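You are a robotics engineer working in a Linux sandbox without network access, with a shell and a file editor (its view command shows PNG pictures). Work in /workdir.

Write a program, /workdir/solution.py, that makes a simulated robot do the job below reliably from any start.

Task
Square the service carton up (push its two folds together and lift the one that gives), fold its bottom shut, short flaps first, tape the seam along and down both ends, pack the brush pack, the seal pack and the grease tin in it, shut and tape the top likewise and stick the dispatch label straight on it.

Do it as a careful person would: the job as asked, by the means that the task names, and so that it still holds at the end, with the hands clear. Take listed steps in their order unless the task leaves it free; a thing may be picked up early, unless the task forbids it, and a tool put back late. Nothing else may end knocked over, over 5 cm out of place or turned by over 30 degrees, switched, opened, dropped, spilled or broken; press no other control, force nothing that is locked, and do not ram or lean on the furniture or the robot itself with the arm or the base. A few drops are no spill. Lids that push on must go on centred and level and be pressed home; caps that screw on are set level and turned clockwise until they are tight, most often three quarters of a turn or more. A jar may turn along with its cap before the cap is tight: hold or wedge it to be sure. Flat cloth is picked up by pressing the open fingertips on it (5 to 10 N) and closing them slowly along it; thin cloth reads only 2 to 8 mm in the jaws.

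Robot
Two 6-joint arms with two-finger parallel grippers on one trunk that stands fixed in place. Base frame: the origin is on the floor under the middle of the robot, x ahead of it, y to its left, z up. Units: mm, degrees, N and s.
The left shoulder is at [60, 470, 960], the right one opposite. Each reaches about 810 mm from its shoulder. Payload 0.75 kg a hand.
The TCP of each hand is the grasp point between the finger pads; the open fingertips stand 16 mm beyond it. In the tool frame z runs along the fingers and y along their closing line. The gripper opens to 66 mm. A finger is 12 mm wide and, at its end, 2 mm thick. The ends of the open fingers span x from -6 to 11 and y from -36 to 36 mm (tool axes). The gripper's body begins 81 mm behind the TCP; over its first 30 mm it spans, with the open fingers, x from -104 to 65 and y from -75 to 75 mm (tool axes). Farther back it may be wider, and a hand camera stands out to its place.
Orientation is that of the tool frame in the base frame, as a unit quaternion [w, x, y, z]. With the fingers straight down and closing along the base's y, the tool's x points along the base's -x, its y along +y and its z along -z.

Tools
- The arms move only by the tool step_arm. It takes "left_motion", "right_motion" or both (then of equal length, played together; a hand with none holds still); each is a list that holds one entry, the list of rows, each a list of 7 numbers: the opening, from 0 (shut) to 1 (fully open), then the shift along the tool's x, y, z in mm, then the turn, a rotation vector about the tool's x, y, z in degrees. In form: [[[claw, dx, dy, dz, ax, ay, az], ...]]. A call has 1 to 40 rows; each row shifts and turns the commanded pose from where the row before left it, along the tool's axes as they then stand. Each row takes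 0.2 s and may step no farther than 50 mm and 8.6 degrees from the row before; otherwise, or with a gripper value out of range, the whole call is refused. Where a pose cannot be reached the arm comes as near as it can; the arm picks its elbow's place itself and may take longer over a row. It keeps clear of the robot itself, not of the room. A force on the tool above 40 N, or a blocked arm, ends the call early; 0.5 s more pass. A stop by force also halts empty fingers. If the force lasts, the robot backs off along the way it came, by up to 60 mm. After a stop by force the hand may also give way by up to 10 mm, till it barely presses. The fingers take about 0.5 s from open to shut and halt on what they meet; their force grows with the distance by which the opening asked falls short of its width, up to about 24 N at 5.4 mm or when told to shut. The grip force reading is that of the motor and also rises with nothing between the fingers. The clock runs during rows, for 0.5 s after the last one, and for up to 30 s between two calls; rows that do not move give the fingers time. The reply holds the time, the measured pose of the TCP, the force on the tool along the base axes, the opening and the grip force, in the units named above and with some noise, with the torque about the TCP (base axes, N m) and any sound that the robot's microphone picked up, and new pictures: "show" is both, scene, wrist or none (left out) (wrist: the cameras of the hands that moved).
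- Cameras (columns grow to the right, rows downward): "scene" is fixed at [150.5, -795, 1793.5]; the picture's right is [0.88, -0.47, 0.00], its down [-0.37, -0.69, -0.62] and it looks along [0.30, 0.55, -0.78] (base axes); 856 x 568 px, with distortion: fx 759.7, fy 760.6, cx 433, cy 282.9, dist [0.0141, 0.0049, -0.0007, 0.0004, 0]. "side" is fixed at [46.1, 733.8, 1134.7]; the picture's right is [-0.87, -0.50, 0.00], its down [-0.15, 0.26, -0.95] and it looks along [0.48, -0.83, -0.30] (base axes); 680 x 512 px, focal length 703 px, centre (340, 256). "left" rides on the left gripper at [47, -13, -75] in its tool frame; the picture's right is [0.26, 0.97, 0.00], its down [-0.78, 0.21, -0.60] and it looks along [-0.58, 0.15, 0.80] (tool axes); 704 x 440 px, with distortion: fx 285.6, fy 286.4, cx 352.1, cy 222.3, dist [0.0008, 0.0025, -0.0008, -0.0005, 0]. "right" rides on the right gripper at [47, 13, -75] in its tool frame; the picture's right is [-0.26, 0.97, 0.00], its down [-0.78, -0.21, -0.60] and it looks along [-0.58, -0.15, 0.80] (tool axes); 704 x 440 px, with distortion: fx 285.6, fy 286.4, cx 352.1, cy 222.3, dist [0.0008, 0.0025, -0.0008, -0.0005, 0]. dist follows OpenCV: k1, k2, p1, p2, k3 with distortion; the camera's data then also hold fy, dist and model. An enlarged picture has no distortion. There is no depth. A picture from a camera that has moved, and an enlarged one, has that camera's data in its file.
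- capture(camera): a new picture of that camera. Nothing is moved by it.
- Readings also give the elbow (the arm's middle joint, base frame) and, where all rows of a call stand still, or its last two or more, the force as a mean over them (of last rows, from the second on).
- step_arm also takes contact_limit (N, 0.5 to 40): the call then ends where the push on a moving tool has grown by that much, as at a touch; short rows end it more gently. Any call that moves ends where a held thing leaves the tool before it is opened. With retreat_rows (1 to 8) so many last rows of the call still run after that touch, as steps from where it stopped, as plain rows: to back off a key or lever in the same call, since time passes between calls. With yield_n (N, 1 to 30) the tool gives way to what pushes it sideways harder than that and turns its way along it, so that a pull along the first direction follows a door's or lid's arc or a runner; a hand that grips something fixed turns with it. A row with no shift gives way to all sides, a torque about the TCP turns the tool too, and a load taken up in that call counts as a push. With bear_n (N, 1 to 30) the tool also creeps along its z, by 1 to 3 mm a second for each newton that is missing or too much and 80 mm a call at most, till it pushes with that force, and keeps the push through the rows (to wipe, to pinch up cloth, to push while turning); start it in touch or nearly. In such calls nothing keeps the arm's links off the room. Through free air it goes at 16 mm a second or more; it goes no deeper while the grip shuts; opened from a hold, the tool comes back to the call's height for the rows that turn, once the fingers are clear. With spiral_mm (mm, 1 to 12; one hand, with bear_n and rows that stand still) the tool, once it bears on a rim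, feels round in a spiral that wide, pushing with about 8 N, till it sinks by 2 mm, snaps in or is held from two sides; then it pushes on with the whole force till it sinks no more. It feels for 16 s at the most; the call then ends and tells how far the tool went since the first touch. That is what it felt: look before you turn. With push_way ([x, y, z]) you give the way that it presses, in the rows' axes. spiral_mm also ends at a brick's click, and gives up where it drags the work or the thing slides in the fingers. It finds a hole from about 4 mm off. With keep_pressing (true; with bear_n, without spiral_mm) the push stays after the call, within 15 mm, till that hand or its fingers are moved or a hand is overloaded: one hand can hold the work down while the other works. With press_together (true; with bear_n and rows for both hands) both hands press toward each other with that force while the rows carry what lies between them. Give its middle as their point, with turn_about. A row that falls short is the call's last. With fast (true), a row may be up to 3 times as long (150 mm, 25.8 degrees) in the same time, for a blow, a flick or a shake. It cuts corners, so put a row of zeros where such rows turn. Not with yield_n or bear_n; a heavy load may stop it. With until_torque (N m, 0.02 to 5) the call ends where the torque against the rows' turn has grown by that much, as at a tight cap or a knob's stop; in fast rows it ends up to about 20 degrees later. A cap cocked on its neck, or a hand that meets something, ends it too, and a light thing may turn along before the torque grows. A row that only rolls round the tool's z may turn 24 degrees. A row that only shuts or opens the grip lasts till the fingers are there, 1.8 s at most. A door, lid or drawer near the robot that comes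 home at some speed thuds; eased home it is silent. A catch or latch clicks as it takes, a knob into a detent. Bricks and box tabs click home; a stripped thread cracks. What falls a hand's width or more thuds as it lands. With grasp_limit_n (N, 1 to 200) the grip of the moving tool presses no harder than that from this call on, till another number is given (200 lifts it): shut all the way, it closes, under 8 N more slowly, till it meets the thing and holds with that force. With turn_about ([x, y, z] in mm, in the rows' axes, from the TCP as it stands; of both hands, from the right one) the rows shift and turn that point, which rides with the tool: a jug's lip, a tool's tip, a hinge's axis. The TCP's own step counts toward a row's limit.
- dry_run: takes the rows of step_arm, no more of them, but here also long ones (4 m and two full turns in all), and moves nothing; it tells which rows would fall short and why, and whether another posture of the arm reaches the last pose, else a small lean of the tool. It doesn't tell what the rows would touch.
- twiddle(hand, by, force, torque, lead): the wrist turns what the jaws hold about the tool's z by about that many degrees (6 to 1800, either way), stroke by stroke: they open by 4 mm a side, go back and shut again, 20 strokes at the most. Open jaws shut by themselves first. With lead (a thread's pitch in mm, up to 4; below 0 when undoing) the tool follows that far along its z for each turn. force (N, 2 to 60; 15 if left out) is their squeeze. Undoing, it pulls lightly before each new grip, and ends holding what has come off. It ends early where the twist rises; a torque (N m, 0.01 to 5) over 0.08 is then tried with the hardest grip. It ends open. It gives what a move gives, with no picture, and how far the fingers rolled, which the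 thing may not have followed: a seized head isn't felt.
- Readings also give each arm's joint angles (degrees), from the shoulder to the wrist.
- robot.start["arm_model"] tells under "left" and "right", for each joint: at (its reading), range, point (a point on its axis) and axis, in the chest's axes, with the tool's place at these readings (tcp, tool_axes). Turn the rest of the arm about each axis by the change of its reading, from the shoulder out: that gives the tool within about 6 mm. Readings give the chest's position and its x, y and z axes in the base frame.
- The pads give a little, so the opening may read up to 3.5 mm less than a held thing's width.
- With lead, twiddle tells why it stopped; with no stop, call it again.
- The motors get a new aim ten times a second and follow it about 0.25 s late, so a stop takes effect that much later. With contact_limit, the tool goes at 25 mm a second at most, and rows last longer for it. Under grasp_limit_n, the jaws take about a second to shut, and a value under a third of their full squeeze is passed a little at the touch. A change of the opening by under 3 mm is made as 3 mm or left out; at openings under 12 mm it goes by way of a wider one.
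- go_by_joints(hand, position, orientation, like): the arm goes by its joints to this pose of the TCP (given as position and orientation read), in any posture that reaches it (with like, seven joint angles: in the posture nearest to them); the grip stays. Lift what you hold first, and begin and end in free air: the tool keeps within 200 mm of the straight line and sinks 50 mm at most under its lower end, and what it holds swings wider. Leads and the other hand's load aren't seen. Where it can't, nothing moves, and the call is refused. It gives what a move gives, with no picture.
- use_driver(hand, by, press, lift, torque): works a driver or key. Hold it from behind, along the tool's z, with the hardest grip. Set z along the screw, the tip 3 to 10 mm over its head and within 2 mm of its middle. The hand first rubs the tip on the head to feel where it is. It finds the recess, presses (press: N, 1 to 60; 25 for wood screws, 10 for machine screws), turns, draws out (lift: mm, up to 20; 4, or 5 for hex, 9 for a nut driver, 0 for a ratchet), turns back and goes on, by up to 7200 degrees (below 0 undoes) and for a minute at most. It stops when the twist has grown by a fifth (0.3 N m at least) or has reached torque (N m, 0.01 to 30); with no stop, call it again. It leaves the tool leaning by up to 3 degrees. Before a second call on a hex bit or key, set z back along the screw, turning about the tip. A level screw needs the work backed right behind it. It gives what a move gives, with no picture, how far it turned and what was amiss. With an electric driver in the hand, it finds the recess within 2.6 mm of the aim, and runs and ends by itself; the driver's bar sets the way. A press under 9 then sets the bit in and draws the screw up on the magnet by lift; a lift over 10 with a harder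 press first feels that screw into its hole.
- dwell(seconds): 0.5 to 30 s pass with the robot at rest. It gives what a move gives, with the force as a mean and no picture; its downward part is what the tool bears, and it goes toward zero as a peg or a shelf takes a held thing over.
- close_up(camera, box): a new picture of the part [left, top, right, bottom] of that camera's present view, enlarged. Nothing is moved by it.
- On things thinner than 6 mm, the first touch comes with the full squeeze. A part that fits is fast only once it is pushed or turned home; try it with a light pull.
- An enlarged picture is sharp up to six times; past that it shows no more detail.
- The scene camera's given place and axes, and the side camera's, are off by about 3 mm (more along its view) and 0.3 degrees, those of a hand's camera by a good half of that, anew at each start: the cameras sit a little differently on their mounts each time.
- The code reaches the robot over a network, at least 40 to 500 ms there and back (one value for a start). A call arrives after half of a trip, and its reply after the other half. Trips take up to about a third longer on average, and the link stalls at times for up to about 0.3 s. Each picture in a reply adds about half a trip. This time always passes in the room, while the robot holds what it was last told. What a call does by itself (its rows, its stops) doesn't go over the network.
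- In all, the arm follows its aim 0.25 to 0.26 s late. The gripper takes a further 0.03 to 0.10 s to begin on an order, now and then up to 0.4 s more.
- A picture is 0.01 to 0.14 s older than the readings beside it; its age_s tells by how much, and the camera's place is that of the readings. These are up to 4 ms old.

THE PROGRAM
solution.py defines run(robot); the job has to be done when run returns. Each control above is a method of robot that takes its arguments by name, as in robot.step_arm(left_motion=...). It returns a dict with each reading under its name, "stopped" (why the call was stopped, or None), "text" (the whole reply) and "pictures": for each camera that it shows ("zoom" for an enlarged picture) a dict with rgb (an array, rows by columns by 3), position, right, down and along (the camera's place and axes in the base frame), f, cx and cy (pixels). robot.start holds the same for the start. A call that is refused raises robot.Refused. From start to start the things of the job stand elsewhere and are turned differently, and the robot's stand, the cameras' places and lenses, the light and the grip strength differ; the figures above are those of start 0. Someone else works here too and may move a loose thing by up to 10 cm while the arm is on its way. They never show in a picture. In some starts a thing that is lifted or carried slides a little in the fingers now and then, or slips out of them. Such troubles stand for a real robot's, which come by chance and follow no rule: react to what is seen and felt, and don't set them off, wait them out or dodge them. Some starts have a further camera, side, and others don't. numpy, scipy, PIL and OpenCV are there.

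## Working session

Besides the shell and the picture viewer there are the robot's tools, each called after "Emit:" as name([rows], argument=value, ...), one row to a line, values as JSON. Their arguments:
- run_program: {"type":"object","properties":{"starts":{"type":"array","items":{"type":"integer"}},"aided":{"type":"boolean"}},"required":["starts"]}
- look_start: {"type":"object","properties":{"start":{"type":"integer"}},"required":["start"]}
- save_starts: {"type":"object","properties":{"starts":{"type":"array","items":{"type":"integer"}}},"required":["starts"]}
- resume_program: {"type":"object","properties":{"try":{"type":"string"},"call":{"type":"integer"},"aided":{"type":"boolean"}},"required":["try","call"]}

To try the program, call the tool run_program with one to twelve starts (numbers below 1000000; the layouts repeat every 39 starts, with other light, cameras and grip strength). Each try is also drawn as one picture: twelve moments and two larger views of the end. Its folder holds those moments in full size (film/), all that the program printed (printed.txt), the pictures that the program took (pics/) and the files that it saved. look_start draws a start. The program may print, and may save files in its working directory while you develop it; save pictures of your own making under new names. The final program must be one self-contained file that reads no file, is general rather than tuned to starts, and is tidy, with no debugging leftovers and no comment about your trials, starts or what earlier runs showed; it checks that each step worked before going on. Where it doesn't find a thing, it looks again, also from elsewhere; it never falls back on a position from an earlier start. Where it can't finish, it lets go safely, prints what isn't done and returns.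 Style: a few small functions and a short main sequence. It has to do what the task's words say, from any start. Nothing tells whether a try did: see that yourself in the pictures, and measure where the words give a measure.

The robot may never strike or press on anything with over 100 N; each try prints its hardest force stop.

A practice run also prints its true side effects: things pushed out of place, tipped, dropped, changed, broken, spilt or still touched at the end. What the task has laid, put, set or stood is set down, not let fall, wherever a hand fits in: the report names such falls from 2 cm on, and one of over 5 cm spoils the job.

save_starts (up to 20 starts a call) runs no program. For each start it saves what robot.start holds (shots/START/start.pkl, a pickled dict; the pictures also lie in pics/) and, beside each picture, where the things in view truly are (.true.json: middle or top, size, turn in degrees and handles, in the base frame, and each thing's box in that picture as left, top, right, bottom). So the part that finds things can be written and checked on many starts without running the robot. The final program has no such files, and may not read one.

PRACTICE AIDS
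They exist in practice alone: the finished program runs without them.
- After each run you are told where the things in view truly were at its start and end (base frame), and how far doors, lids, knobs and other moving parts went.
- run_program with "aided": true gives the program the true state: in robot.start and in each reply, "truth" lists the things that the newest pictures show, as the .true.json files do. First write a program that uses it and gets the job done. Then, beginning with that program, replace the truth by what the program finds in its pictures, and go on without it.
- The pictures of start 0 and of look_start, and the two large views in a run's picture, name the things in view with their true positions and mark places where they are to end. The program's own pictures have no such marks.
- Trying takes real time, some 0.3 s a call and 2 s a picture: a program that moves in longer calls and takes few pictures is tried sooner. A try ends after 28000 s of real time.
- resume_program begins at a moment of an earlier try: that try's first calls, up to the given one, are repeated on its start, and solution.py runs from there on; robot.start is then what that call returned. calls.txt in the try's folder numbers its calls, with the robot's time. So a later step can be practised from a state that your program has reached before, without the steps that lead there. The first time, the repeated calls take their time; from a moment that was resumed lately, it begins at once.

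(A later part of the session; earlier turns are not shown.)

```bash
cd /workdir; cat src/c_fit.py src/e_things.py src/f_survey.py src/g_carton.py
```

```text
# ---------------------------------------------------------------- fitting shapes to pictures

def colours(view, P):
    """Log colour that the view shows at the points P; nan outside the picture."""
    uv = np.float32(view.project(P)).reshape(-1, P.shape[-2], 2)
    found = [cv2.remap(view.log, part[..., 0], part[..., 1], cv2.INTER_LINEAR, borderValue=[np.nan] * 3)
             for part in np.array_split(uv, len(uv) // 30000 + 1)]
    return np.concatenate(found).reshape(P.shape)


def hidden(eye, P, faces):
    """Which of the points lie behind one of the parallelograms."""
    o, a, b = faces[:, 0], faces[:, 1] - faces[:, 0], faces[:, 3] - faces[:, 0]
    n = np.cross(a, b)
    d = eye - P
    far = np.linalg.norm(d, axis=1)[:, None]
    t = ((o * n).sum(1) - P @ n.T) / (d @ n.T + 1e-9)
    hit = P[:, None] + t[..., None] * d[:, None] - o
    nn = (n * n).sum(1)
    i, j = (np.cross(hit, b) * n).sum(2) / nn, (np.cross(a, hit) * n).sum(2) / nn
    return ((t * far > 6) & (t < 1) & (np.minimum(i, j) > .01) & (np.maximum(i, j) < .99)).any(1)


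def fit_edges(views, model, x, spread, reach=36):
    """Parameters near x that lay the model's edges on edges in the views, and the share of them that is seen.

    model(x) gives its edges (n, 2, 3) and the faces (m, 4, 3) that may hide them."""
    x0, x, spread, rng = V(*x), V(*x), V(*spread), np.random.default_rng(0)
    ends = model(x)[0]
    cuts = [np.arange(4, norm(b - a) - 3, 8) / norm(b - a) for a, b in ends]
    which, part = np.repeat(np.arange(len(ends)), list(map(len, cuts))), np.concatenate(cuts)[:, None]

    def points(x):
        e = model(x)[0][which]
        return e[:, 0] * (1 - part) + e[:, 1] * part

    for width, blurs in ((1, (5, 4, 3, 3, 2, 2, 1.5, 1.5)), (.25, (1.5, 1.2, 1, 1, .7, .7))):
        P, (ends, faces) = points(x), model(x)
        along = ends[which, 1] - ends[which, 0]
        along /= np.linalg.norm(along, axis=1)[:, None]
        moves = np.array([(points(x + d * .1) - P) * 10 for d in np.diag(spread)])
        profiles, gains = [], []
        for v in views:
            across = np.cross(along, P - v.p)
            across /= np.linalg.norm(across, axis=1)[:, None]
            grid = (P[:, None, None] + along[:, None, None] * V(-4, -2, 0, 2, 4)[:, None, None]
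                    + across[:, None, None] * np.arange(-reach - 1, reach + 2)[:, None])
            c = colours(v, grid).mean(1)
            step = c[:, 2:] - c[:, :-2]
            grey = step.mean(2, keepdims=True)
            g = (grey[..., 0] ** 2 + 4 * ((step - grey) ** 2).sum(2)) / .08 ** 2
            seen = ~hidden(v.p, P, faces) & np.isfinite(g[:, reach]) & ((P - v.p) @ v.R[:, 2] > 30)
            profiles.append(np.nan_to_num(g / (1 + g))[seen])
            gains.append((moves * across).sum(2)[:, seen])
        profiles, gains = np.float32(np.concatenate(profiles)), np.float32(np.concatenate(gains, 1))
        if len(profiles) < 20:
            return x, 0.0
        profiles -= cv2.blur(profiles, (15, 1)) * .7
        mean, cov, rows = 0 * x, np.eye(len(x)) * width ** 2, np.arange(len(profiles))
        for blur in blurs:
            soft = cv2.GaussianBlur(profiles, (0, 1), blur, borderType=cv2.BORDER_CONSTANT) * max(1, blur) ** .5
            tries = rng.multivariate_normal(mean, cov, 1200)
            at = np.clip(np.float32(tries) @ gains + reach + .5, 0, 2 * reach).astype(int)
            score = soft[rows, at].sum(1) - .5 * ((tries + (x - x0) / spread) ** 2).sum(1)
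            best = tries[np.argsort(score)[-40:]]
            mean, cov = best.mean(0), np.cov(best.T) * 1.5 + np.eye(len(x)) * 1e-4
        x = x + mean * spread
    at = np.clip(mean @ gains + reach + .5, 0, 2 * reach).astype(int)
    return x, float((cv2.dilate(profiles, np.ones((1, 3)))[rows, at] > .15).mean())


def sheet(o, a, b):
    """Corners of the parallelogram that a and b span from o."""
    return np.array([o, o + a, o + a + b, o + b])


def outlined(faces):
    faces = np.array(faces)
    return np.stack([faces, np.roll(faces, -1, 1)], 2).reshape(-1, 2, 3), faces


# ---------------------------------------------------------------- finding the things

def top_view(views, z, likeness, centre, half):
    """How like the wanted colour each point of a level square is (4 mm a pixel), and the points."""
    steps = np.arange(-half, half, 4.)
    P = V(*centre[:2], z) + steps[:, None, None] * X + steps[:, None] * Y
    seen = []
    for v in views:
        c = colours(v, P) - v.wood
        usable = (c.max(2) > -.95) & ((P - v.p) @ v.R[:, 2] > 30)
        seen.append(np.where(usable, likeness(c[..., 0] - c[..., 1], c[..., 1] - c[..., 2], c.max(2)), np.nan))
    count = np.isfinite(seen).sum(0)
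    return np.float32(np.nansum(seen, 0) / (count + .3)), P


def ramp(value, low, high):
    return np.clip((value - low) / (high - low), 0, 1)


def oblong(length, width, x=0, y=0):
    return V(x, y, 0) + sheet(V(-length, -width, 0) / 2, length * X, width * Y)


def ring(radius, x=0, y=0):
    return V(x, y, 0) + radius * np.array([az(a) for a in np.linspace(0, 360, int(radius * .6), False)])


def level(polygon, z):
    return np.stack([polygon, np.roll(polygon, -1, 0)], 1) + z * Z


def solid(polygon, low, high):
    sides = [sheet(a, b - a, (high - low) * Z) for a, b in level(polygon, low)]
    return np.array(sides + [polygon + high * Z])


def placed(points, pose):
    """Points of a thing, with the thing at (x, y, bearing) on the table."""
    return points @ rot(Z * pose[2]).T + V(pose[0], pose[1], TABLE)


class Kind:
    """How a thing looks from above: patches of its colour at a height, its edges, and the room that it takes."""

    def __init__(self, name, likeness, height, patches, period, blocks, edges=None):
        self.name, self.likeness, self.height, self.patches = name, likeness, height, patches
        self.period, self.blocks = period, blocks
        self.faces = np.concatenate([solid(oblong(*b[:4]), 0, b[4]) for b in blocks]) if edges is None else np.zeros((0, 4, 3))
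        self.edges = outlined(self.faces)[0] if edges is None else np.concatenate(edges)

    def model(self, pose):
        return placed(self.edges, pose), placed(self.faces, pose)

    def find(self, views, low, high):
        """The thing's (x, y, bearing) if it shows with its middle between two corners, else None."""
        low, high = V(*low), V(*high)
        like, P = top_view(views, TABLE + self.height, self.likeness, (low + high) / 2, max(high - low) / 2 + 240)
        allowed = ((P[..., :2] > low) & (P[..., :2] < high)).all(2)
        r, best = int(np.abs(np.concatenate(self.patches)).max() * 1.42 / 4) + 6, (0,)
        for angle in np.arange(-self.period / 2, self.period / 2, 4):
            inside = np.zeros((2 * r + 1, 2 * r + 1), np.float32)
            for patch in self.patches:
                cv2.fillPoly(inside, [np.int32(placed(patch, (0, 0, angle))[:, 1::-1] * 4 + 16 * r)], 1, shift=4)
            around = cv2.dilate(inside, np.ones((9, 9))) - inside
            score = cv2.filter2D(like, -1, inside / inside.sum() - around / around.sum(), borderType=cv2.BORDER_CONSTANT) * allowed
            best = max(best, (score.max(), *P.reshape(-1, 3)[score.argmax(), :2], angle))
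        if best[0] < .25:
            return None
        pose = fit_edges(views, self.model, best[1:], (4, 4, 3), reach=16)[0]
        return V(*pose[:2], wrap(pose[2], self.period))


def red(warm, yellow, bright):
    return ramp(warm, .3, .6)


def green(warm, yellow, bright):
    return ramp(-warm, .25, .5)


def lemon(warm, yellow, bright):
    return ramp(yellow, .25, .5) * ramp(-warm, -.2, -.1)


def brown(warm, yellow, bright):
    return ramp(warm + .3 * yellow, .04, .1) * ramp(-warm, -.3, -.2) * ramp(-yellow, -.35, -.25)


def white(warm, yellow, bright):
    return ramp(-yellow, .12, .25) * ramp(bright, .2, .45) * ramp(-warm, -.1, 0)


def pale(warm, yellow, bright):
    return ramp(-yellow, .12, .22) * ramp(bright, -.5, -.3) * ramp(-warm, -.1, 0)


BRUSH = Kind("brush pack", red, 27, [oblong(80, 45)], 180, [(80, 45, 0, 0, 30)])
SEAL = Kind("seal pack", green, 24, [oblong(70, 52)], 180, [(70, 52, 0, 0, 26)])
TIN = Kind("grease tin", lemon, 30, [ring(25)], 1, [(46, 46, 0, 0, 34)], [level(ring(25), 34)])
LABEL = Kind("dispatch label", white, 75, [oblong(114, 76)], 180, [(118, 120, 26, 0, 75), (114, 76, 0, 0, 75)],
             [level(oblong(114, 76), 75)])
GUN = Kind("tape gun", red, 48, [oblong(130, 24, -88, -17.5), ring(37, 35.5, 7.5)], 360,
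           [(130, 24, -88, -17.5, 46), (104, 104, 35.5, 7.5, 58), (80, 60, 114, -33, 56)],
           [level(ring(55, 35.5, 7.5), 53), level(ring(38, 35.5, 7.5), 53), level(oblong(130, 22, -88, -17.5), 42)])
FLAT = Kind("flat carton", brown, 9, [oblong(370, 250)], 180, [(370, 252, 0, 0, 12)],
            [level(oblong(370, 250), 9), level(oblong(370, 98), 9)[::2]])
LEAFLET = Kind("leaflet", pale, 2, [oblong(90, 420)], 90, [(160, 420, 35, 0, 20), (130, 420, 50, 0, 265)],
               [level(oblong(90, 420), 2)[3:]])
PACKS = SEAL, BRUSH, TIN


def wood_tone(views):
    """Colour of the bare table top in these views, all of one camera."""
    P = V(320, -700, TABLE) + np.arange(0, 380, 6)[:, None, None] * X + np.arange(0, 1030, 6)[:, None] * Y
    c = np.concatenate([colours(v, P).reshape(-1, 3) for v in views])
    c = c[c[:, 0] - c[:, 2] > .25]
    return np.median(c[c[:, 1] > np.median(c[:, 1])], 0)


def table_corner(views):
    """x of the table's near edge and y of its left end."""
    like, P = top_view(views, TABLE, lambda warm, yellow, bright: ramp(warm + yellow, -.3, -.15), (560, 120), 400)
    edge = np.argmax(np.median(like[:, :110], 1) > .5)
    return P[edge, 0, 0], P[0, np.flatnonzero(np.median(like[edge:edge + 90], 0) > .5)[-1], 1]


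LOOKS = {   # camera place, point of the table that it looks at, roll
    "left": [((330, 330, 1110), (480, 260), 0), ((370, 200, 1100), (440, 100), 70), ((260, 120, 1040), (720, -100), 80),
             ((350, 60, 1090), (560, -120), 0), ((300, 20, 1120), (380, -80), -60), ((400, 130, 1060), (680, -60), -80),
             ((250, 230, 1090), (640, 20), -30), ((330, 200, 1030), (560, 60), 20)],
    "right": [((330, -560, 1110), (500, -560), 0), ((400, -420, 1100), (460, -400), -70),
              ((260, -330, 1040), (720, -150), -80), ((380, -150, 1090), (560, -50), 0), ((300, -80, 1120), (380, -50), 60),
              ((400, -260, 1060), (680, -100), 80), ((250, -400, 1090), (640, -200), 30), ((330, -220, 1030), (560, -120), -20)]}


def look_around(rig):
    """Pictures of the whole table from both hands, which also serve to calibrate the arms."""
    rig.park(rig.left, rig.right)
    views = [rig.overview()]
    for side, arm in rig.arms.items():
        for place, target, roll in LOOKS[side]:
            rig.swing(arm, *eye(V(*place), V(*target, TABLE), roll))
            views.append(rig.view(arm))
        rig.park(arm)
    errors = calibrate(views)
    for name in list(errors):
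        errors[name + " wood"] = wood_tone([v.correct(errors) for v in views if v.name == name])
    rig.set_errors(errors)
    return [v.correct(rig.errors) for v in views]


def view_from_above(rig, arm, point, side=0):
    """A picture of a place from a hand that stays raised beside it; side turns the stand about the place."""
    out, height = unit((SHOULDER[arm.side] - point) * V(1, 1, 0)), max(1120, point[2] + 260)
    stands = (eye(V(*(point + back * rot(Z * side * k) @ out)[:2], height), point, roll)
              for k in (1, .7, .4, 0) for back in (*range(130, 500, 20), 60, 1) for roll in (0, 40, -40, 80, -80))
    rig.rise(arm)
    rig.swing(arm, *next((pose for pose in stands if arm.reaches(*pose, margin=8)), (arm.p, arm.R)))
    return rig.view(arm)


def hand_points(p, R, width=0):
    """Points on the outside of a hand: fingers, rail, the two cameras and the motor."""
    w = width / 2
    parts = [((-6, 10), (w + 2,), (-16,)), ((-10, 13), (w + 9,), (0,)), ((-14, 16), (w + 16,), (15,)),
             ((-24, 25), (w + 30,), (50,)), ((-28, 25), (0, 40, 75), (65, 95)), ((-104, -65), (22,), (90, 130)),
             ((65,), (30,), (65, 90)), ((-25, 25), (25,), (150, 200))]
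    points = [(x, s * y, -b) for part in parts for x, y, b in itertools.product(*part) for s in (1, -1)]
    return p + np.array(points) @ R.T


def distance(points, pose, blocks):
    """Least distance from the points to the blocks (length, width, x, y, height) of a thing at that pose."""
    own, b = (points - V(*pose[:2], TABLE)) @ rot(Z * pose[2]), np.array(blocks, float)
    out = np.dstack([np.abs(own[:, None, :2] - b[:, 2:4]) - b[:, :2] / 2, own[:, None, 2] - b[:, 4]])
    return (np.linalg.norm(np.maximum(out, 0), axis=2) + np.minimum(out.max(2), 0)).min()


def patch(pose, length, width, z=5):
    """Points that cover an oblong on the table."""
    grid = itertools.product(np.linspace(-.5, .5, int(length / 25) + 2), np.linspace(-.5, .5, int(width / 25) + 2))
    return placed(np.array([(length * i, width * j, z) for i, j in grid]), pose)


class Bench:
    """Where the things lie on the table."""

    REGIONS = {GUN: ((250, -900), (750, -330)), LEAFLET: ((570, -450), (900, 0)), FLAT: ((220, -550), (750, 0))}

    def __init__(self, views):
        (self.edge, self.end), self.at = table_corner(views), {}
        for kind in (GUN, LEAFLET, FLAT, LABEL, *PACKS):
            self.at[kind] = kind.find(views, *self.REGIONS.get(kind, ((200, -300), (750, 500))))
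            if self.at[kind] is None:
                raise Failed(f"the {kind.name} is not to be seen")

    def locate(self, rig, kind, *arms):
        """Look at a thing again, since it may have been moved; if it does not show, look from other sides too."""
        point, views = V(*self.at[kind][:2], TABLE + kind.height), []
        for side, span in ((0, 125), (50, 200), (-50, 350)):
            views += [rig.overview(point, 2 * span + 250)] + [view_from_above(rig, arm, point, side) for arm in arms]
            pose = kind.find(views, point[:2] - span, point[:2] + span)
            if pose is not None:
                self.at[kind] = pose
                return pose
        raise Failed(f"the {kind.name} is not to be seen")

    def gap(self, points, kinds=(GUN, LEAFLET, LABEL)):
        """Least distance from the points to these things and to the robot's own slab."""
        return min([distance(points, (0, 0, 0), [(360, 1300, 0, 0, 93)])]
                   + [distance(points, self.at[k], k.blocks) for k in kinds if k in self.at])

    def in_the_way(self, points, margin):
        return {k for k in PACKS if k in self.at and distance(points, self.at[k], k.blocks) < margin}


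# ---------------------------------------------------------------- the carton

ON_FLAPS, ON_BOTTOM = 177, 105      # height of the upper creases, with the lower flaps open or shut
FLAPS = "near", "left", "far", "right"


def carton_faces(shear, upper, lower):
    """Walls and flaps about the carton's middle: x along the seam, z along the tube. Flaps at None are left out."""
    side = az(shear) * 75
    corners = [110 * X + side, 110 * X - side, -110 * X - side, -110 * X + side]
    faces = []
    for i, a in enumerate(corners):
        along, half = corners[(i + 1) % 4] - a, 51 if i % 2 else 47
        faces.append(sheet(a - half * Z, along, 2 * half * Z))
        for up, angle in ((Z, upper[i]), (-Z, lower[i])):
            if angle is not None:
                c, s = cs(angle)
                slit = unit(along) * (2 if i % 2 else 4)
                faces.append(sheet(a + half * up + slit, along - 2 * slit, 75 * (c * up + s * np.cross(unit(along), Z))))
    return np.array(faces)


class Box:
    """The upright carton. u runs along its seam toward the robot, l across it to the left, z up from the creases."""

    def __init__(self, pose, height, shear=90, flaps=(0, 0, 0, 0)):
        self.pose, self.height, self.shear, self.flaps = V(*pose), height, shear, dict(zip(FLAPS, flaps))
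        self.u, self.heading = az(pose[2]), pose[2]
        self.l = np.cross(self.u, Z)

    def at(self, u=0, l=0, z=0):
        return V(*self.pose[:2], TABLE + self.height + z) + u * self.u + l * self.l

    def crease(self, flap):
        """Middle of a flap's crease, and the level direction in which the flap shuts."""
        side = rot(Z * self.shear) @ self.u
        return {"near": (self.at(108.5, 0, -4), np.cross(side, -Z)), "far": (self.at(-108.5, 0, -4), np.cross(side, Z)),
                "left": (self.at() - 73.5 * side, -self.l), "right": (self.at() + 73.5 * side, self.l)}[flap]

    def model(self, x):
        """x: place, heading, shear and the four flaps' angles."""
        covered = min(self.flaps["left"], self.flaps["right"]) > 60
        upper = [None if covered and i % 2 == 0 else a for i, a in enumerate(x[4:])]
        faces = carton_faces(x[3], upper, [0 if self.height == ON_FLAPS else None] * 4)
        return outlined(placed(faces + (self.height - 51) * Z, x))

    def room(self):
        return [(self.pose, [(240, 240, 0, 0, 180)])]

    def state(self):
        return V(*self.pose, self.shear, *self.flaps.values())


def lying(x):
    """Edges and faces of the open tube on its long wall; x: middle of that wall, its bearing, the walls' angle."""
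    c, s = cs(x[3])
    faces = carton_faces(x[3], [0] * 4, [0] * 4) @ np.array([X, Z, -Y]) + V(75 * c, 0, 75 * s + 2)
    return outlined(placed(faces, x))


def search(views, model, guess, spread, good=.68):
    """Fit a model near the guess; if little of it is seen there, try all round."""
    best = fit_edges(views, model, guess, spread)
    for radius, count, turns in ((30, 3, (-16, 0, 16)), (80, 9, (0,))):
        if best[1] < good:
            shifts = [np.pad(radius * az(a) + turn * Z, (0, len(guess) - 3))
                      for a in np.linspace(0, 360, count, False) for turn in turns]
            best = max([best] + [fit_edges(views, model, guess + s, spread) for s in shifts], key=lambda fit: fit[1])
    return best


def look_at_box(rig, box, *arms):
    """Measure the upright carton anew, with the fixed camera and with these hands, which are left raised."""
    for arm in arms:
        rig.rise(arm)
    stands = [(arm, 0) for arm in arms] if len(arms) > 1 else [(*arms, -75), (*arms, 0)]
    views = [view_from_above(rig, arm, box.at(0, 0, -20), side) for arm, side in stands] + [rig.overview(box.at(0, 0, -30), 480)]
    x, share = search(views, box.model, box.state(), (12, 12, 4, 4 if box.height == ON_FLAPS else .3, 8, 8, 8, 8))
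    if share < .4:
        raise Failed("the carton is not to be seen upright")
    return Box(x[:3], box.height, x[3], x[4:])
```

```bash
cd /workdir; cat src/h_site.py src/i_packs.py src/j_square.py
```

```text
# ---------------------------------------------------------------- poses at the upright carton

ROLLER, GRIP = V(135.5, -50.5, 0), V(-38, -17.5, -8)       # in the tape gun's own axes


def gun_axes(box, lean):
    return rot(box.l * -lean) @ np.stack([-Z, -box.u, -box.l], 1)


def gun_hold(askew=0):
    """The hand's axes in those of the gun, whose handle may sit askew in the jaws by some degrees."""
    return rot(Z * -askew / 2) @ rot(Y * (-37 - askew)) @ DOWN


def gun_pose(box, s, z, lean, push=0 * Z, askew=0):
    """Hand pose that has the gun's roller over the seam at s, z, with the handle leant toward the robot."""
    G = gun_axes(box, lean)
    return box.at(s, 0, z) + G @ (GRIP - ROLLER), G @ gun_hold(askew), push


def holding(box, turn=-35, force=0, roll=0, u=19, l=24, z=0):
    """The open left hand on the shut long flaps, its far finger at u, l; as it stands, one finger is on each flap."""
    ahead = az(box.heading - 180 + turn)
    R = rot(ahead * -roll) @ tool(aim(bearing(ahead), 43), x=-Z)
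    return *tip(box.at(u, l, z + 7), R, 34), -force * Z


def aside(box, force=0, z=0):
    """The left hand on the left long flap alone, out of the tape gun's way."""
    return holding(box, -80, force, 0, -20, 62, z)


def squeezing(pose, roll, grip, lift=0, away=0, force=0):
    """Both open hands on the carton's long sides; it stands upright at roll 0, and on its top flaps at 180.

    Only the ends of the finger pads hold on card, so the hands stay nearly square to the sides."""
    M, (c, s) = rot(Z * pose[2]) @ rot(Y * roll), cs(roll)
    middle = V(*pose[:2], TABLE + 111 * abs(s) + max(54 * c, -126 * c) + lift) + M @ grip
    up = M[:, 2] * np.sign(grip[2])
    return [(*tip(middle + (79 + away) * out, tool(-out - .14 * up, x=-up)), -force * out) for out in (-M[:, 1], M[:, 1])]


def squeezing_room(rig, bench, pose, roll, grip, *kinds):
    """Least room, in degrees and millimetres, that the arms have in this hold."""
    rooms = []
    for arm, (p, R, _) in zip(rig.arms.values(), squeezing(pose, roll, grip, away=8)):
        wrist = p - 200 * R[:, 2] - SHOULDER[arm.side]
        rooms += [slack(arm.solve(p, R, True)), (norm(wrist[:2]) - 160) / 3, bench.gap(hand_points(p, R, 66), *kinds)]
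    return min(rooms)


def site_score(rig, bench, box):
    """How much room the arms have, in degrees and millimetres, to shut, tape and turn the carton at this place."""
    roll, grip = (180, -34 * Z) if box.height == ON_FLAPS else (0, 34 * Z)
    near = gun_pose(box, 112, -36, near_lean(box))[:2]
    joints = [rig.left.solve(*holding(box)[:2]), rig.left.solve(*aside(box)[:2]), rig.right.solve(*near, True),
              rig.right.solve(*gun_pose(box, -140, 30, -5)[:2]), rig.right.solve(*gun_pose(box, 104, 8, -5)[:2])]
    gun = box.at(-140, 0, -46) + (GUN.faces.reshape(-1, 3) - 29 * Z - ROLLER) @ gun_axes(box, 0).T
    return min(*map(slack, joints), bench.gap(np.r_[patch(box.pose, 220, 150), gun]) - 8, bench.gap(hand_points(*near)) + 10,
               max(squeezing_room(rig, bench, box.pose, roll, grip + off * X) for off in (-50, 0, 50)),
               box.pose[0] - bench.edge - 85)


def near_lean(box):
    return 76 if box.height == ON_FLAPS else 69


def choose_site(rig, bench, height):
    """The best place and heading for the upright carton."""
    poses = itertools.product(range(330, 431, 15), range(-130, -221, -15), (155, 162, 169))
    return max((Box(pose, height) for pose in poses), key=lambda box: site_score(rig, bench, box)).pose


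# ---------------------------------------------------------------- moving the packs

def grasp(kind, pose, turn, tilt, roll=0, off=0):
    """Hand pose that takes a pack across its width, with the fingers leaning toward its bearing plus turn."""
    ahead = az(pose[2] + turn)
    R = rot(ahead * roll) @ tool(aim(pose[2] + turn, tilt), x=-ahead)
    return tip(V(*pose[:2], TABLE + kind.blocks[0][4] - 15) + off * ahead, R)


def opening(kind):
    return min(66, kind.blocks[0][1] + 19)


def grasp_room(bench, arm, kind, pose, how, also=()):
    """Free room round the hand in this grasp, up to 12 mm; negative if it hits something or is out of reach."""
    p, R = grasp(kind, pose, *how)
    if not (arm.reaches(p, R) and arm.reaches(p + 70 * Z, R)):
        return -99
    points = hand_points(p, R, opening(kind))
    points = np.r_[points, points - 40 * R[:, 2]]
    return min(12, bench.gap(points) - 4, bench.gap(points, set(PACKS) - {kind}) + 4, *(distance(points, *a) - 4 for a in also))


def best_grasp(bench, arm, kind, also=()):
    """The roomiest and most upright way for this arm to take a pack: its worth, and (turn, tilt, roll)."""
    ways = itertools.product(range(0, 360, 20 if kind is TIN else 180), (0, 15, -15, 30, -30, 42), (0, 8, -8, 16, -16))
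    return max((grasp_room(bench, arm, kind, bench.at[kind], how, also) - abs(how[1]) / 15 - abs(how[2]) / 3, how) for how in ways)


def take(rig, bench, arm, kind, how):
    """Pick a pack up by a grasp chosen just before."""
    arm.opening = opening(kind)
    p, R = grasp(kind, bench.at[kind], *how)
    rig.hover(arm, p - 40 * R[:, 2] + 30 * Z, R)
    rig.go(80, **{arm.side: [(p - 40 * R[:, 2], R), (p - 22 * R[:, 2], R)]})
    rig.go(40, **{arm.side: (p, R)})
    rig.grip(arm, 0, 10)
    rig.go(80, **{arm.side: (p + 50 * Z, R)})
    if abs(arm.width - kind.blocks[0][1]) > 9:
        raise Failed(f"the {kind.name} is not in the hand")


def set_down(rig, arm, kind, p, R):
    rig.go(40, **{arm.side: (p + 1 * Z, R)})
    rig.grip(arm, opening(kind))
    rig.go(80, **{arm.side: (p - 30 * R[:, 2], R)})


def spots(bench, worth):
    """Places on the left half of the table, the best first."""
    grid = itertools.product(np.arange(bench.edge + 50, 620, 25), np.arange(-50, bench.end - 50, 25), range(0, 180, 30))
    return sorted((V(*spot) for spot in grid), key=worth, reverse=True)


def shift_pack(rig, bench, kind, worth, fits=lambda spot: True, also=()):
    """Put a pack on the free spot of most worth that fits; also holds the (pose, blocks) of the upright carton."""
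    arm = max(rig.arms.values(), key=lambda a: best_grasp(bench, a, kind, also)[0] + 6 * (a is rig.left))
    rig.park(rig.arms[OTHER[arm.side]])
    start = bench.locate(rig, kind, arm)
    room, how = best_grasp(bench, arm, kind, also)
    for spot in spots(bench, worth):
        if bench.gap(patch(spot, *kind.blocks[0][:2]), set(bench.at) - {kind}) < 28 or not fits(spot):
            continue
        for pose in (spot, spot + 180 * Z):
            if room > -20 and grasp_room(bench, arm, kind, pose, how, also) > 8:
                take(rig, bench, arm, kind, how)
                p, R = grasp(kind, pose, *how)
                rig.hover(arm, p + 30 * Z, R, height=TABLE + 125)
                bench.at[kind] = pose
                set_down(rig, arm, kind, p, R)
                return rig.rise(arm)
    raise Failed(f"there is no way to shift the {kind.name} from {start[:2].round()}")


def clear_away(rig, bench, points, margin):
    """Shift the packs that lie near these points off to the left."""
    for _ in range(8):
        kinds = bench.in_the_way(points, margin)
        if not kinds:
            return
        kind = max(kinds, key=lambda k: best_grasp(bench, rig.left, k)[0])
        attempt(rig, shift_pack, bench, kind, lambda pose: min(pose[1], 260) - abs(pose[0] - 380) / 2)
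    raise Failed("the packs are still in the way")


# ---------------------------------------------------------------- squaring up

class Folds:
    """Poses of the two shut hands at the folds of the flat carton; s runs from the left fold to the right one."""

    def __init__(self, pose, offset, tilt, lean, camera, right_tilt):
        self.u = az(wrap(pose[2] + 90, 180) - 90)
        self.n = np.cross(Z, self.u)
        self.fold = V(*pose[:2], TABLE) - 185 * self.u
        self.origin = self.fold + offset * self.n
        self.tilt, self.lean, self.camera, self.right_tilt = tilt, lean, camera, right_tilt

    def left(self, s, z, more=0):
        R = rot(self.n * -(self.tilt + more)) @ rot(self.u * self.lean) @ tool(-Z, x=self.camera * self.n)
        return tip(self.origin + s * self.u + (z + 1 + 8 * cs(self.lean)[1]) * Z, R)

    def right(self, s, z, tilt=None, y=0):
        R = rot(self.n * (self.right_tilt if tilt is None else tilt)) @ tool(-Z, x=-self.n)
        return tip(self.origin + s * self.u + (z + 1) * Z, R, y)

    def corner(self, angle, ds, dz, tilt, y=0):
        """The right hand at the fold that rises, with the short walls at that angle."""
        c, s = cs(angle)
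        return self.right(220 + 150 * c + 3 * s + ds, 150 * s + dz, tilt, y)

    def tube(self):
        """Where the squared tube will lie."""
        return V(*(self.fold + 110 * self.u)[:2], bearing(self.u), 82)


def squaring_way(rig, bench, pose, margin):
    """The plainest way to take the flat carton at this pose, as (cost, how, points that the hands take up)."""
    ways = itertools.product((-25, 0, 28), (33, 40), (0, 15, 30), (-1, 1), (33, 22))
    if pinch_turn(rig, Folds(pose, 0, 0, 0, 1, 0).tube()) is None:
        return None
    for how in sorted(ways, key=lambda w: w[2] + w[1] - w[4]):
        folds = Folds(pose, *how)
        left, right = folds.left(-14, 0, 5), folds.right(384, 5)
        if rig.left.reaches(*folds.left(15, 0), margin=margin / 2) and rig.right.reaches(*right, margin=margin / 2):
            hands = np.r_[hand_points(*left), hand_points(*right)]
            if (bench.gap(hands) > margin and min(left[0][0], right[0][0]) > bench.edge + 15 + margin
                    and hands[:, 2].min() > TABLE - 3 and rig.right.reaches(*folds.corner(125, -26, 0, 33, 17), margin=margin / 4)):
                return 2 * (how[2] + how[1] - how[4]), how, hands
    return None


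def squaring_plan(rig, bench):
    """Where to slide the flat carton, how to take it there, and the points that all this sweeps."""
    flat = bench.at[FLAT]
    way = squaring_way(rig, bench, flat, 7)
    if way:
        return flat, *way[1:]
    turns = {0, round(wrap(np.clip(wrap(flat[2] + 90, 180), -8, 30) - 90 - flat[2], 180)), round(wrap(105 - flat[2], 180))}
    steps, best = np.arange(-220, 141, 20), (np.inf,)
    for cost, *shift in sorted((np.hypot(x, y) + 4 * abs(a), x, y, a) for x in steps for y in steps for a in turns):
        pose = flat + shift
        if cost < best[0] and pose[0] > bench.edge + 65:
            swept = np.concatenate([patch(flat + k * V(*shift), 370, 250) for k in (.3, .65, 1)])
            way = bench.gap(swept) > min(10, bench.gap(patch(flat, 370, 250))) and squaring_way(rig, bench, pose, 18)
            if way and cost + way[0] < best[0]:
                best = cost + way[0], pose, way[1], np.r_[way[2], swept]
    if len(best) == 1:
        raise Failed("there is no room to square the carton up")
    return best[1:]


def slide(rig, start, goal):
    """Drag the flat carton with the open right hand pressed on it."""
    def pose(k, force=0):
        folds = Folds(start + k * (goal - start), 0, 0, 0, 1, 0)
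        return *tip(folds.fold + 195 * folds.u + 7 * Z, tool(-Z, x=-folds.n)), -force * Z

    rig.park(rig.left)
    rig.right.opening = 66
    p, R, _ = pose(0)
    rig.hover(rig.right, p + 40 * Z, R)
    rig.go(40, right=[pose(0), pose(0, 18)])
    rig.go(60, 15, right=[pose(k, 18) for k in (.25, .5, .75, 1)])
    p, R, _ = pose(1)
    rig.go(60, right=[(p, R), (p + 40 * Z, R)])


def make_room(rig, bench, site):
    """Shift packs and slide the flat carton till both hands can get at its folds; tells how they can."""
    for _ in range(6):
        start = bench.locate(rig, FLAT, rig.left, rig.right)
        goal, how, points = squaring_plan(rig, bench)
        points = np.r_[points, patch(site, 290, 230)]
        if bench.in_the_way(points, 14):
            clear_away(rig, bench, points, 14)
        elif goal is start:
            return Folds(goal, *how)
        if goal is not start:
            slide(rig, start, goal)
            bench.at[FLAT] = goal
    raise Failed("the flat carton does not get to where it can be squared")


def push_folds(rig, folds):
    """Push the two folds together and lift the right one till the short walls stand at 75 degrees."""
    u, left, right = folds.u, rig.left, rig.right
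    left.opening = right.opening = 0
    rig.hover(left, *folds.left(-14, 40))
    rig.hover(right, *folds.right(384, 40))
    zl = rig.touch(left, *folds.left(-14, 0)) - 1
    zr = rig.touch(right, *folds.right(384, 0))
    rig.go(40, left=folds.left(-14, zl), right=folds.right(384, zr + 8))
    rig.go(25, touching=True, left=[(*folds.left(0, zl), f * u) for f in (0, 22)],
           right=[(*folds.right(370, zr + 8), -f * u) for f in (0, 22)])
    arc = [(8, 26, 33), (20, 13, 30), (30, 9, 25), (45, 7, 20), (60, 7, 12), (75, 7, 5)]
    rig.go(35, left=[(*folds.left(0, zl, a / 12), f * u) for a, f, _ in arc],
           right=[(*folds.corner(a, 0, zr + 5, min(t, folds.right_tilt)), -f * rot(folds.n * -a * .4) @ u) for a, f, t in arc])
    return zl, zr


def overbend(rig, folds, zl, zr):
    """Take the raised corner in the fork of the right hand and bend the walls past square, so that they stay so."""
    def fork(angle, ds, dz, k=1):
        return *folds.corner(angle, ds, zr + 5 + dz, 5 + 28 * k, 15 * k + 2), 0 * Z, 30 * k

    rig.go(25, 15, right=[fork(75, -2, -4, k / 4) for k in (1, 2, 3, 4)])
    rig.go(25, touching=True, right=[fork(75, -2, 6), fork(75, -26, 6), fork(75, -26, -4)])
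    rig.go(100, left=[folds.left(-15, zl + 15, 6), folds.left(-25, zl + 100), folds.left(-80, zl + 220)])
    rig.go(45, touching=True, right=[fork(a, -26, -4) for a in (90, 105, 120, 133)])
    rig.call("dwell", seconds=30)
    rig.go(45, touching=True, right=[fork(a, -26, -3) for a in (120, 105, 90)] + [fork(90, -26, 45)])


def look_at_tube(rig, guess):
    point = V(*guess[:2], TABLE + 100)
    views = [view_from_above(rig, arm, point) for arm in (rig.left, rig.right)] + [rig.overview(point, 480)]
    return search(views, lying, guess, (12, 12, 4, 8))


def square_up(rig, bench, site):
    """Open the flat carton into a tube; tells where that lies."""
    folds = make_room(rig, bench, site)
    overbend(rig, folds, *push_folds(rig, folds))
    tube, share = look_at_tube(rig, folds.tube())
    if share < .45 or tube[3] < 65:
        raise Failed("the carton has not opened up")
    del bench.at[FLAT]
    return tube


def pinch(tube, turn, up=21, back=0):
    """The right hand at the upper bottom flap of the lying tube, which it bends up a little."""
    u, (c, s) = az(tube[2]), cs(tube[3])
    n = np.cross(Z, u)
    p = V(*tube[:2], TABLE) + 147 * c * u + (147 * s + 1.5 + up) * Z - (101 + back) * n
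    return p, rot(u * -25) @ tool(rot(Z * turn) @ n, x=u)


def pinch_turn(rig, tube):
    return next((t for t in (25, 10, -5, -20, -35) if rig.right.reaches(*pinch(tube, t, 0, 45))), None)


def stand_up(rig, tube, site):
    """Lift the tube by a bottom flap and stand it on its top flaps at the site."""
    turn, u, right = pinch_turn(rig, tube), az(tube[2]), rig.right
    if turn is None:
        raise Failed("the tube's flap is out of reach")
    rig.park(rig.left)
    right.opening = 40
    p, R = pinch(tube, turn)
    rig.hover(right, *pinch(tube, turn, 0, 45))
    rig.go(60, right=[pinch(tube, turn, 0, 5), (p, R)])
    rig.grip(right, 0)
    if not 1 < right.width < 8:
        raise Failed("the tube's flap is not in the hand")
    c, s = cs(tube[3])
    middle = V(*tube[:2], TABLE + 75 * s) + 73.5 * c * u
    straight, goal = pinch(tube, turn, 0, 5)[0], V(*site[:2], TABLE + 126)

    def hand(k, place, yaw=0):
        M = rot(Z * yaw) @ rot(u * -90 * k)
        return place + M @ (p + k * (straight - p) - middle), M @ rot(u * 25 * k) @ R

    path = []
    for k in np.linspace(0, 1, 10)[1:]:
        c, s = cs(90 * k)
        path.append(hand(k, V(*(middle + (goal - middle) * k * k)[:2], TABLE + 126 * s + 75 * c + 85 * k)))
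    yaw = wrap(site[2] - tube[2])
    rig.go(100, 30, right=path + [hand(1, goal + 85 * Z, yaw * k / 8) for k in range(1, 9)] + [hand(1, goal + 15 * Z, yaw)])
    rig.go(30, right=hand(1, goal, yaw))
    rig.grip(right, 26)
    rig.go(right=(right.p + 60 * Z, right.R))
    return look_at_box(rig, Box(site, ON_FLAPS, tube[3] - 3), rig.left, right)
```

```bash
cd /workdir; cat src/k_close.py src/k_tape.py src/l_turn.py src/m_fill.py src/n_label.py src/y_main.py
```

```text
# ---------------------------------------------------------------- folding

def fold_short(rig, box, flap):
    """Bend a short flap far past shut and hold it there, so that it stays nearly shut.

    The light carton slides away from any push that is not steep, so the finger's back first bears on the flap's edge."""
    crease, inward = box.crease(flap)

    def pose(h, z, upright=0, force=0):
        R = rot(np.cross(Z, inward) * 42 * (1 - upright)) @ tool(aim(bearing(box.l), 19 * upright), x=-box.l)
        return *tip(crease + h * inward + z * Z + 20 * box.l, R), -force * Z

    path = [(-18, 80), (-12, 71, 0, 3), (-6, 67, 0, 6), (0, 63, 0, 7), (15, 51, 0, 7), (30, 35, 0, 8), (44, 15, 0, 9),
            (45, 7, .5, 9), (45, 2, 1, 10), (44, -24, 1, 12)]
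    path = [goal for goal in path if goal[0] > 75 * cs(box.flaps[flap])[1] - 40] or path[-4:]
    rig.right.opening = 0
    rig.hover(rig.right, *pose(path[0][0], path[0][1] + 25)[:2])
    rig.go(40, 25, right=[pose(*goal) for goal in path])
    rig.call("dwell", seconds=30)
    rig.go(70, touching=True, right=[pose(45, 0, 1), pose(45, 90, 1)])
    box.flaps[flap] = 75


def fold_shorts(rig, box):
    rig.park(rig.left)
    for flap in ("far", "near") * 3:
        if box.flaps[flap] < 69:
            fold_short(rig, box, flap)
            box = look_at_box(rig, box, rig.right)
    if min(box.flaps["far"], box.flaps["near"]) < 66:
        raise Failed("the short flaps do not stay folded")
    return box


def wedge(box, z, force=0):
    """The open right hand between the edges of the short flaps."""
    return *tip(box.at(0, -38, z), tool(aim(bearing(box.l), 5), x=box.l)), -force * Z


def on_edge(box, flap, angle, force=0, up=0):
    """A hand that reaches in from the side and lies on a long flap's edge, so that it pushes steeply."""
    crease, inward = box.crease(flap)
    c, s = cs(angle)
    along = (65 if flap == "left" else 0) - (crease - box.at()) @ box.u
    place = crease + along * box.u + (75 * s + 16) * inward + (75 * c + 3 * s + 4 + up) * Z
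    return *tip(place, tool(aim(bearing(inward), 72), x=-Z)), -force * Z


def crease_long(rig, box, flap):
    """Bend a long flap so far that it stays half shut; for the first, the right hand holds the short flaps down."""
    arm, start = rig.arms[flap], box.flaps[flap]

    def arc(*angles):
        rig.go(35, touching=True, **{flap: [on_edge(box, flap, a, 11) for a in np.linspace(*angles, 7)]})

    arm.opening = 40
    rig.hover(arm, *on_edge(box, flap, start, 0, 18)[:2])
    if flap == "left":
        rig.right.opening = 66
        rig.hover(rig.right, *wedge(box, 40)[:2])
        rig.go(35, right=[wedge(box, -5), wedge(box, -26, 8)])
    rig.go(35, **{flap: on_edge(box, flap, start)})
    arc(start, 42)
    if flap == "left":
        rig.go(60, touching=True, right=[(*wedge(box, -20), 40), wedge(box, 130)])
    arc(42, 83)
    rig.call("dwell", seconds=15)
    rig.go(60, touching=True, **{flap: [on_edge(box, flap, a) for a in (70, 57, 45)] + [on_edge(box, flap, 45, 0, 40)]})
    box.flaps.update({flap: 47, "near": 87, "far": 87})


def press_longs(rig, box):
    """Press both long flaps shut with the right hand, and hand them over to the left one."""
    def both(angle, force=0, up=0):
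        c, s = cs(angle)
        return *tip(box.at(-72, 0, 52 * c + 3 + up), tool(-Z, x=box.u)), -force * Z, 2 * (73.5 - 52 * s) - 3

    rig.right.opening = 66
    rig.hover(rig.right, *both(48, 0, 25)[:2])
    rig.go(30, right=[both(a, a / 5) for a in (48, 58, 68, 78, 90)])
    rig.left.opening = 66
    rig.hover(rig.left, *holding(box, z=15)[:2])
    rig.go(30, left=[holding(box), holding(box, force=20)])
    rig.go(80, right=[both(90), both(90, 0, 110)])
    box.flaps.update(near=90, far=90, left=90, right=90)


def fold_longs(rig, box):
    """Shut the long flaps over the short ones; the left hand is left holding them."""
    for flap in ("left", "right"):
        crease_long(rig, box, flap)
        box = look_at_box(rig, box, rig.left, rig.right)
    press_longs(rig, box)
    return box


# ---------------------------------------------------------------- taping

def gun_grasp(pose, askew):
    G = rot(Z * pose[2])
    return V(*pose[:2], TABLE + 29) + G @ GRIP, G @ gun_hold(askew)


def take_gun(rig, bench):
    right = rig.right
    p, R = gun_grasp(bench.locate(rig, GUN, right), -2)
    right.opening = 50
    rig.hover(right, p + 70 * Z, R)
    rig.go(60, right=(p, R))
    rig.grip(right, 0)
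    rig.go(100, right=(p + 90 * Z, R))
    if abs(right.width - 22) > 4:
        raise Failed("the tape gun is not in the hand")


def return_gun(rig, bench):
    right = rig.right
    p, R = gun_grasp(bench.at[GUN], 1)
    rig.swing(right, p + 300 * Z, R, speed=150)
    rig.go(100, right=(p + 25 * Z, R))
    rig.go(30, right=(p, R))
    rig.grip(right, 50)
    rig.go(80, right=(p + 80 * Z, R))


class Pass:
    """One pass of the tape gun over the carton. The tape is heard to rip off the roll as it is laid, and to snap."""

    def __init__(self, rig, box):
        self.rig, self.box, self.width, self.askew = rig, box, rig.right.width, 0

    def roll(self, speed, *goals, touching=True):
        """Take the gun through goals of gun_pose; tells what was heard on the way."""
        self.rig.heard = ""
        self.rig.go(speed, 25, touching, right=[gun_pose(self.box, *goal, askew=self.askew) for goal in goals])
        return self.rig.heard

    def turn(self, s, z, lean, flip):
        """Turn the gun about its roller, which stays where it is, into the other posture of the wrist."""
        arm, roller = self.rig.right, gun_hold(self.askew).T @ (ROLLER - GRIP)
        q0, q1, joints = arm.q, arm.solve(*gun_pose(self.box, s, z, lean, askew=self.askew)[:2], flip), []
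        for k in np.linspace(0, 1, 41)[1:]:
            q = q0 + k * (q1 - q0)
            for _ in range(6):
                axes, points, p, R = chain("right", q)
                p = p + R @ roller
                miss = self.box.at(s, 0, z) - arm.error[6:] - p
                q[:3] += np.degrees(np.linalg.solve(np.cross(axes, p - points)[:3].T, miss))
            joints.append(q)
        self.rig.follow(arm, joints, 200)

    def far_end(self):
        """Dab the tape on. A steady push would only twist the gun in the jaws, which even the dab does a little."""
        right = self.rig.right
        self.rig.rise(right)
        p, R, _ = gun_pose(self.box, -100, 50, 0)
        self.rig.swing(right, p - 170 * self.box.l, R, speed=120)
        self.roll(100, (-150, 40, -4), (-150, 0, -2), touching=False)
        for depth in (36, 43, 50, 57):
            self.roll(40, (-147, -24, -2), touching=False)
            heard = self.roll(140, (depth - 123, -24, -2)) + self.roll(60, (-130, -22, -2))
            self.askew = np.clip(9 * (right.width - self.width), 0, 11)
            if "rip" in heard:
                break
        self.roll(50, (-133, 32, -3), (-108, 34, -3), touching=False)
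        return "rip" in heard

    def along(self):
        rig, box = self.rig, self.box
        self.roll(30, (-106, 20, -3), touching=False)
        heard = self.roll(30, (-103, 13, -3), (-99, 13, -3, -18 * Z), (-25, 13, -3, -18 * Z))
        rig.go(80, left=[holding(box), holding(box, z=30), aside(box, z=30), aside(box, z=4)])
        rig.go(40, left=aside(box, 18))
        heard += self.roll(40, (25, 13, -3, -17 * Z), (104, 13, -3, -12 * Z), (108, 44, 0))
        return heard

    def near_end(self):
        lean = near_lean(self.box)
        self.turn(108, 44, lean - 10, True)
        self.roll(60, (140, 34, lean - 8), (142, 0, lean), touching=False)
        self.roll(30, (136, -10, lean), touching=False)
        heard = self.roll(60, (111, -10, lean))
        heard += self.roll(30, (109, -32, lean))
        return heard

    def cut(self):
        heard = self.roll(60, (108, -34, 58))
        heard += self.roll(60, (107, -34, 50))
        heard += self.roll(60, (105, -34, 43))
        self.roll(60, (150, -30, 44), (150, 60, 45))
        self.turn(150, 60, 0, False)
        self.roll(100, (100, 90, 0), touching=False)
        return heard


def lay_tape(rig, box):
    """Roll the tape up the far end, along the seam and down the near end, and cut it there."""
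    one = Pass(rig, box)
    one.far_end(), one.along(), one.near_end(), one.cut()
    rig.go(80, left=[aside(box), aside(box, z=50)])


# ---------------------------------------------------------------- turning over and opening the top

def carry(rig, start, goal, rolls, grip):
    """Take the carton between the open hands, and set it down at the goal, rolled from one angle to the other."""
    def hands(k, *how):
        return squeezing(start + k * (goal - start), rolls[0] + k * (rolls[1] - rolls[0]), grip, *how)

    def both(speed, *poses):
        left, right = zip(*poses)
        rig.go(speed, 30, left=list(left), right=list(right))

    for arm, pose in zip(rig.arms.values(), hands(0, 30, 25)):
        arm.opening = 66
        rig.hover(arm, *pose[:2], True)
    both(40, hands(0, 0, 15), hands(0), hands(0, 0, 0, 15))
    both(80, *[hands(k, 30, 0, 15) for k in np.linspace(0, 1, 10)])
    both(30, hands(1, 0, 0, 15))
    both(40, hands(1), hands(1, 0, 15), hands(1, 30, 25))


def turn_over(rig, bench, box, site):
    """Stand the carton on its bottom at the site, in two quarter turns."""
    def quarter(start, goal, rolls, grip):
        grips = [grip + off * X for off in (-50, -25, 0, 25, 50)]
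        rooms = [min(squeezing_room(rig, bench, *hold, g, bench.at) for hold in zip((start, goal), rolls)) for g in grips]
        return max(rooms), (start, goal, rolls, grips[np.argmax(rooms)])

    rests = [V(x, y, 175) for x in (340, 380, 420) for y in (-130, -165, -200) if x > bench.edge + 60]
    plans = [(quarter(box.pose, rest, (180, 180 + turn), -34 * Z), quarter(rest, site, (180 + turn, 180 + 2 * turn), 34 * Z))
             for rest in rests for turn in (90, -90)]
    for _, how in max(plans, key=lambda plan: min(room for room, _ in plan)):
        carry(rig, *how)
    return look_at_box(rig, Box(site, ON_BOTTOM), rig.left, rig.right)
# ---------------------------------------------------------------- packing

LEAN = 23                                   # the hand fits into the carton only when it leans
BERTH = {BRUSH: (1, 10), SEAL: (-1, 6), TIN: (0, 0)}        # which end it goes to, and the grip from the pack's middle


def spread_longs(rig, box):
    """Bend both long flaps outward at once, to make room for the hand."""
    def both(speed, *goals):
        rig.go(speed, touching=True, **{side: [on_edge(box, side, *goal) for goal in goals] for side in rig.arms})

    for side, arm in rig.arms.items():
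        arm.opening = 40
        rig.hover(arm, *on_edge(box, side, 0, 0, 18)[:2])
    both(35, (0,), *[(a, 11) for a in np.linspace(0, -46, 8)])
    rig.call("dwell", seconds=5)
    both(50, (-35,), (-24,), (-24, 0, 30))
    box.flaps.update(left=-24, right=-24)
    return look_at_box(rig, box, rig.left, rig.right)


def packing_grasp(rig, bench, box, kind, pose):
    """The room that the right hand has to take a pack at this pose with the lean that it needs, and how it does."""
    ways = [(turn, LEAN, 0, BERTH[kind][1]) for turn in range(0, 360, 20 if kind is TIN else 180)]
    return max((grasp_room(bench, rig.right, kind, pose, how, box.room()) - abs(wrap(pose[2] + how[0] - 70)) / 40, how) for how in ways)


def fetch(rig, bench, box, kind):
    """Take a pack in the right hand; the left one first hands it on if it lies out of reach."""
    def fits(pose):
        return packing_grasp(rig, bench, box, kind, pose)[0] > 7

    if not fits(bench.at[kind]):
        shift_pack(rig, bench, kind, lambda pose: -norm(pose[:2] - SHOULDER["right"][:2]) - abs(pose[2] - 70) / 2, fits, box.room())
    rig.park(rig.left)
    room, how = packing_grasp(rig, bench, box, kind, bench.locate(rig, kind, rig.right))
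    if room < 0:
        raise Failed(f"the {kind.name} has got out of reach")
    take(rig, bench, rig.right, kind, how)


def pack(rig, bench, box, kind):
    """Set a pack on the carton's floor; to get to an end, the hand has to lean that way too."""
    def pose(k, z):
        p, R = grasp(kind, V(*box.at(57 * end * k, 35 - off)[:2], bearing(box.l)), 0, LEAN, 20 * end, off)
        return p + (z + (16 if end else 5)) * Z, R

    (end, off), right = BERTH[kind], rig.right
    attempt(rig, fetch, bench, box, kind)
    rig.hover(right, *pose(.6, 190))
    rig.go(80, right=[pose(.6, 50), pose(1, 20)])
    rig.go(30, right=pose(1, 0))
    rig.grip(right, kind.blocks[0][1] + 11)
    del bench.at[kind]
    rig.go(60, right=[pose(.85, 25), pose(.6, 50), pose(.6, 190)])
    return look_at_box(rig, box, right)
# ---------------------------------------------------------------- the label

def label_pose(edge, heading, pitch, skew):
    """The left hand with the middle of the label's near edge between its fingertips."""
    M = rot(az(heading + 90) * pitch)
    return tip(edge + 10 * az(heading), tool(M @ az(heading + skew), y=-M @ Z))


def over_box(box, back, up, pitch, skew):
    return label_pose(box.at(64 + back, 28, 2 + up), box.heading - 180, pitch, skew)


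def take_label(rig, bench, box):
    """Pinch the end that overhangs the feeder and peel the label off; tells how skew the hand is to it."""
    def pose(back, up, skew):
        return label_pose(V(*at[:2], TABLE + 75 + up) - (57 + back) * az(at[2]), at[2], 15, skew)

    def room(skew):
        poses = pose(40, 0, skew), pose(0, 0, skew), pose(30, 130, skew), over_box(box, 12, 55, 15, skew), over_box(box, 0, 10, 33, skew)
        joints = [left.solve(*p, True) for p in poses]
        hand = np.r_[hand_points(*poses[0], 33), hand_points(*poses[1], 33)]
        return min(*map(slack, joints), *(-q[4] for q in joints), bench.gap(hand, ()), distance(hand, *box.room()[0]) + 30)

    left = rig.left
    at = bench.locate(rig, LABEL, left)
    skew = max((-25, -10, -40, 5), key=lambda skew: min(room(skew), 20))
    left.opening = 33
    rig.hover(left, *pose(40, 30, skew), True)
    rig.go(50, left=[pose(35, 0, skew), pose(15, 0, skew)])
    rig.go(25, left=pose(0, 0, skew))
    rig.grip(left, 0, 8)
    rig.go(35, left=[pose(10, 25, skew), pose(30, 140, skew)])
    return skew


def thumb(box, u, z, force=0):
    """The right hand on the label, leaning away from the left one."""
    return *tip(box.at(u, 28, 2 + z), tool(aim(box.heading - 45, 22), x=-box.u)), -force * Z


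def stick_label(rig, bench, box):
    """Lay the label on the left flap. Its glue holds on to the finger under it, so the right hand pins it meanwhile."""
    rig.park(rig.right)
    skew = attempt(rig, take_label, bench, box)
    rig.hover(rig.left, *over_box(box, 12, 100, 15, skew), True, TABLE + 210)
    rig.go(40, left=[over_box(box, *goal, skew) for goal in ((12, 55, 15), (4, 30, 22), (0, 10, 33))])
    rig.right.opening = 0
    rig.hover(rig.right, *thumb(box, 15, 30)[:2])
    rig.go(30, right=[thumb(box, 15, 0), thumb(box, 15, 0, 12)])
    rig.grip(rig.left, 8)
    rig.go(20, left=[over_box(box, back, 12, 33, skew) for back in (5, 40)])
    rig.park(rig.left)
    for u, before in ((38, 15), (56, 38), (-12, 56), (-40, -12)):
        rig.go(40, right=[thumb(box, before, 0), thumb(box, before, 25), thumb(box, u, 25), thumb(box, u, 0), thumb(box, u, 0, 10)])
    rig.go(80, right=[thumb(box, -40, 0), thumb(box, -40, 60)])
    rig.park(rig.right)


# ---------------------------------------------------------------- the job

def let_go(rig):
    """Open both hands and take them up, clear of everything."""
    for arm in rig.arms.values():
        arm.push = 0 * Z
        arm.anchor()
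        rig.grip(arm, 66)
        rig.move(60, **{arm.side: (arm.p + 30 * Z, arm.R)})
        rig.rise(arm)


def attempt(rig, step, *arguments, tries=3):
    """Do a step; if it fails, let go and begin it again."""
    for left in reversed(range(tries)):
        try:
            return step(rig, *arguments)
        except Failed as trouble:
            if not left:
                raise
            print(f"{trouble}; trying again")
            let_go(rig)
```

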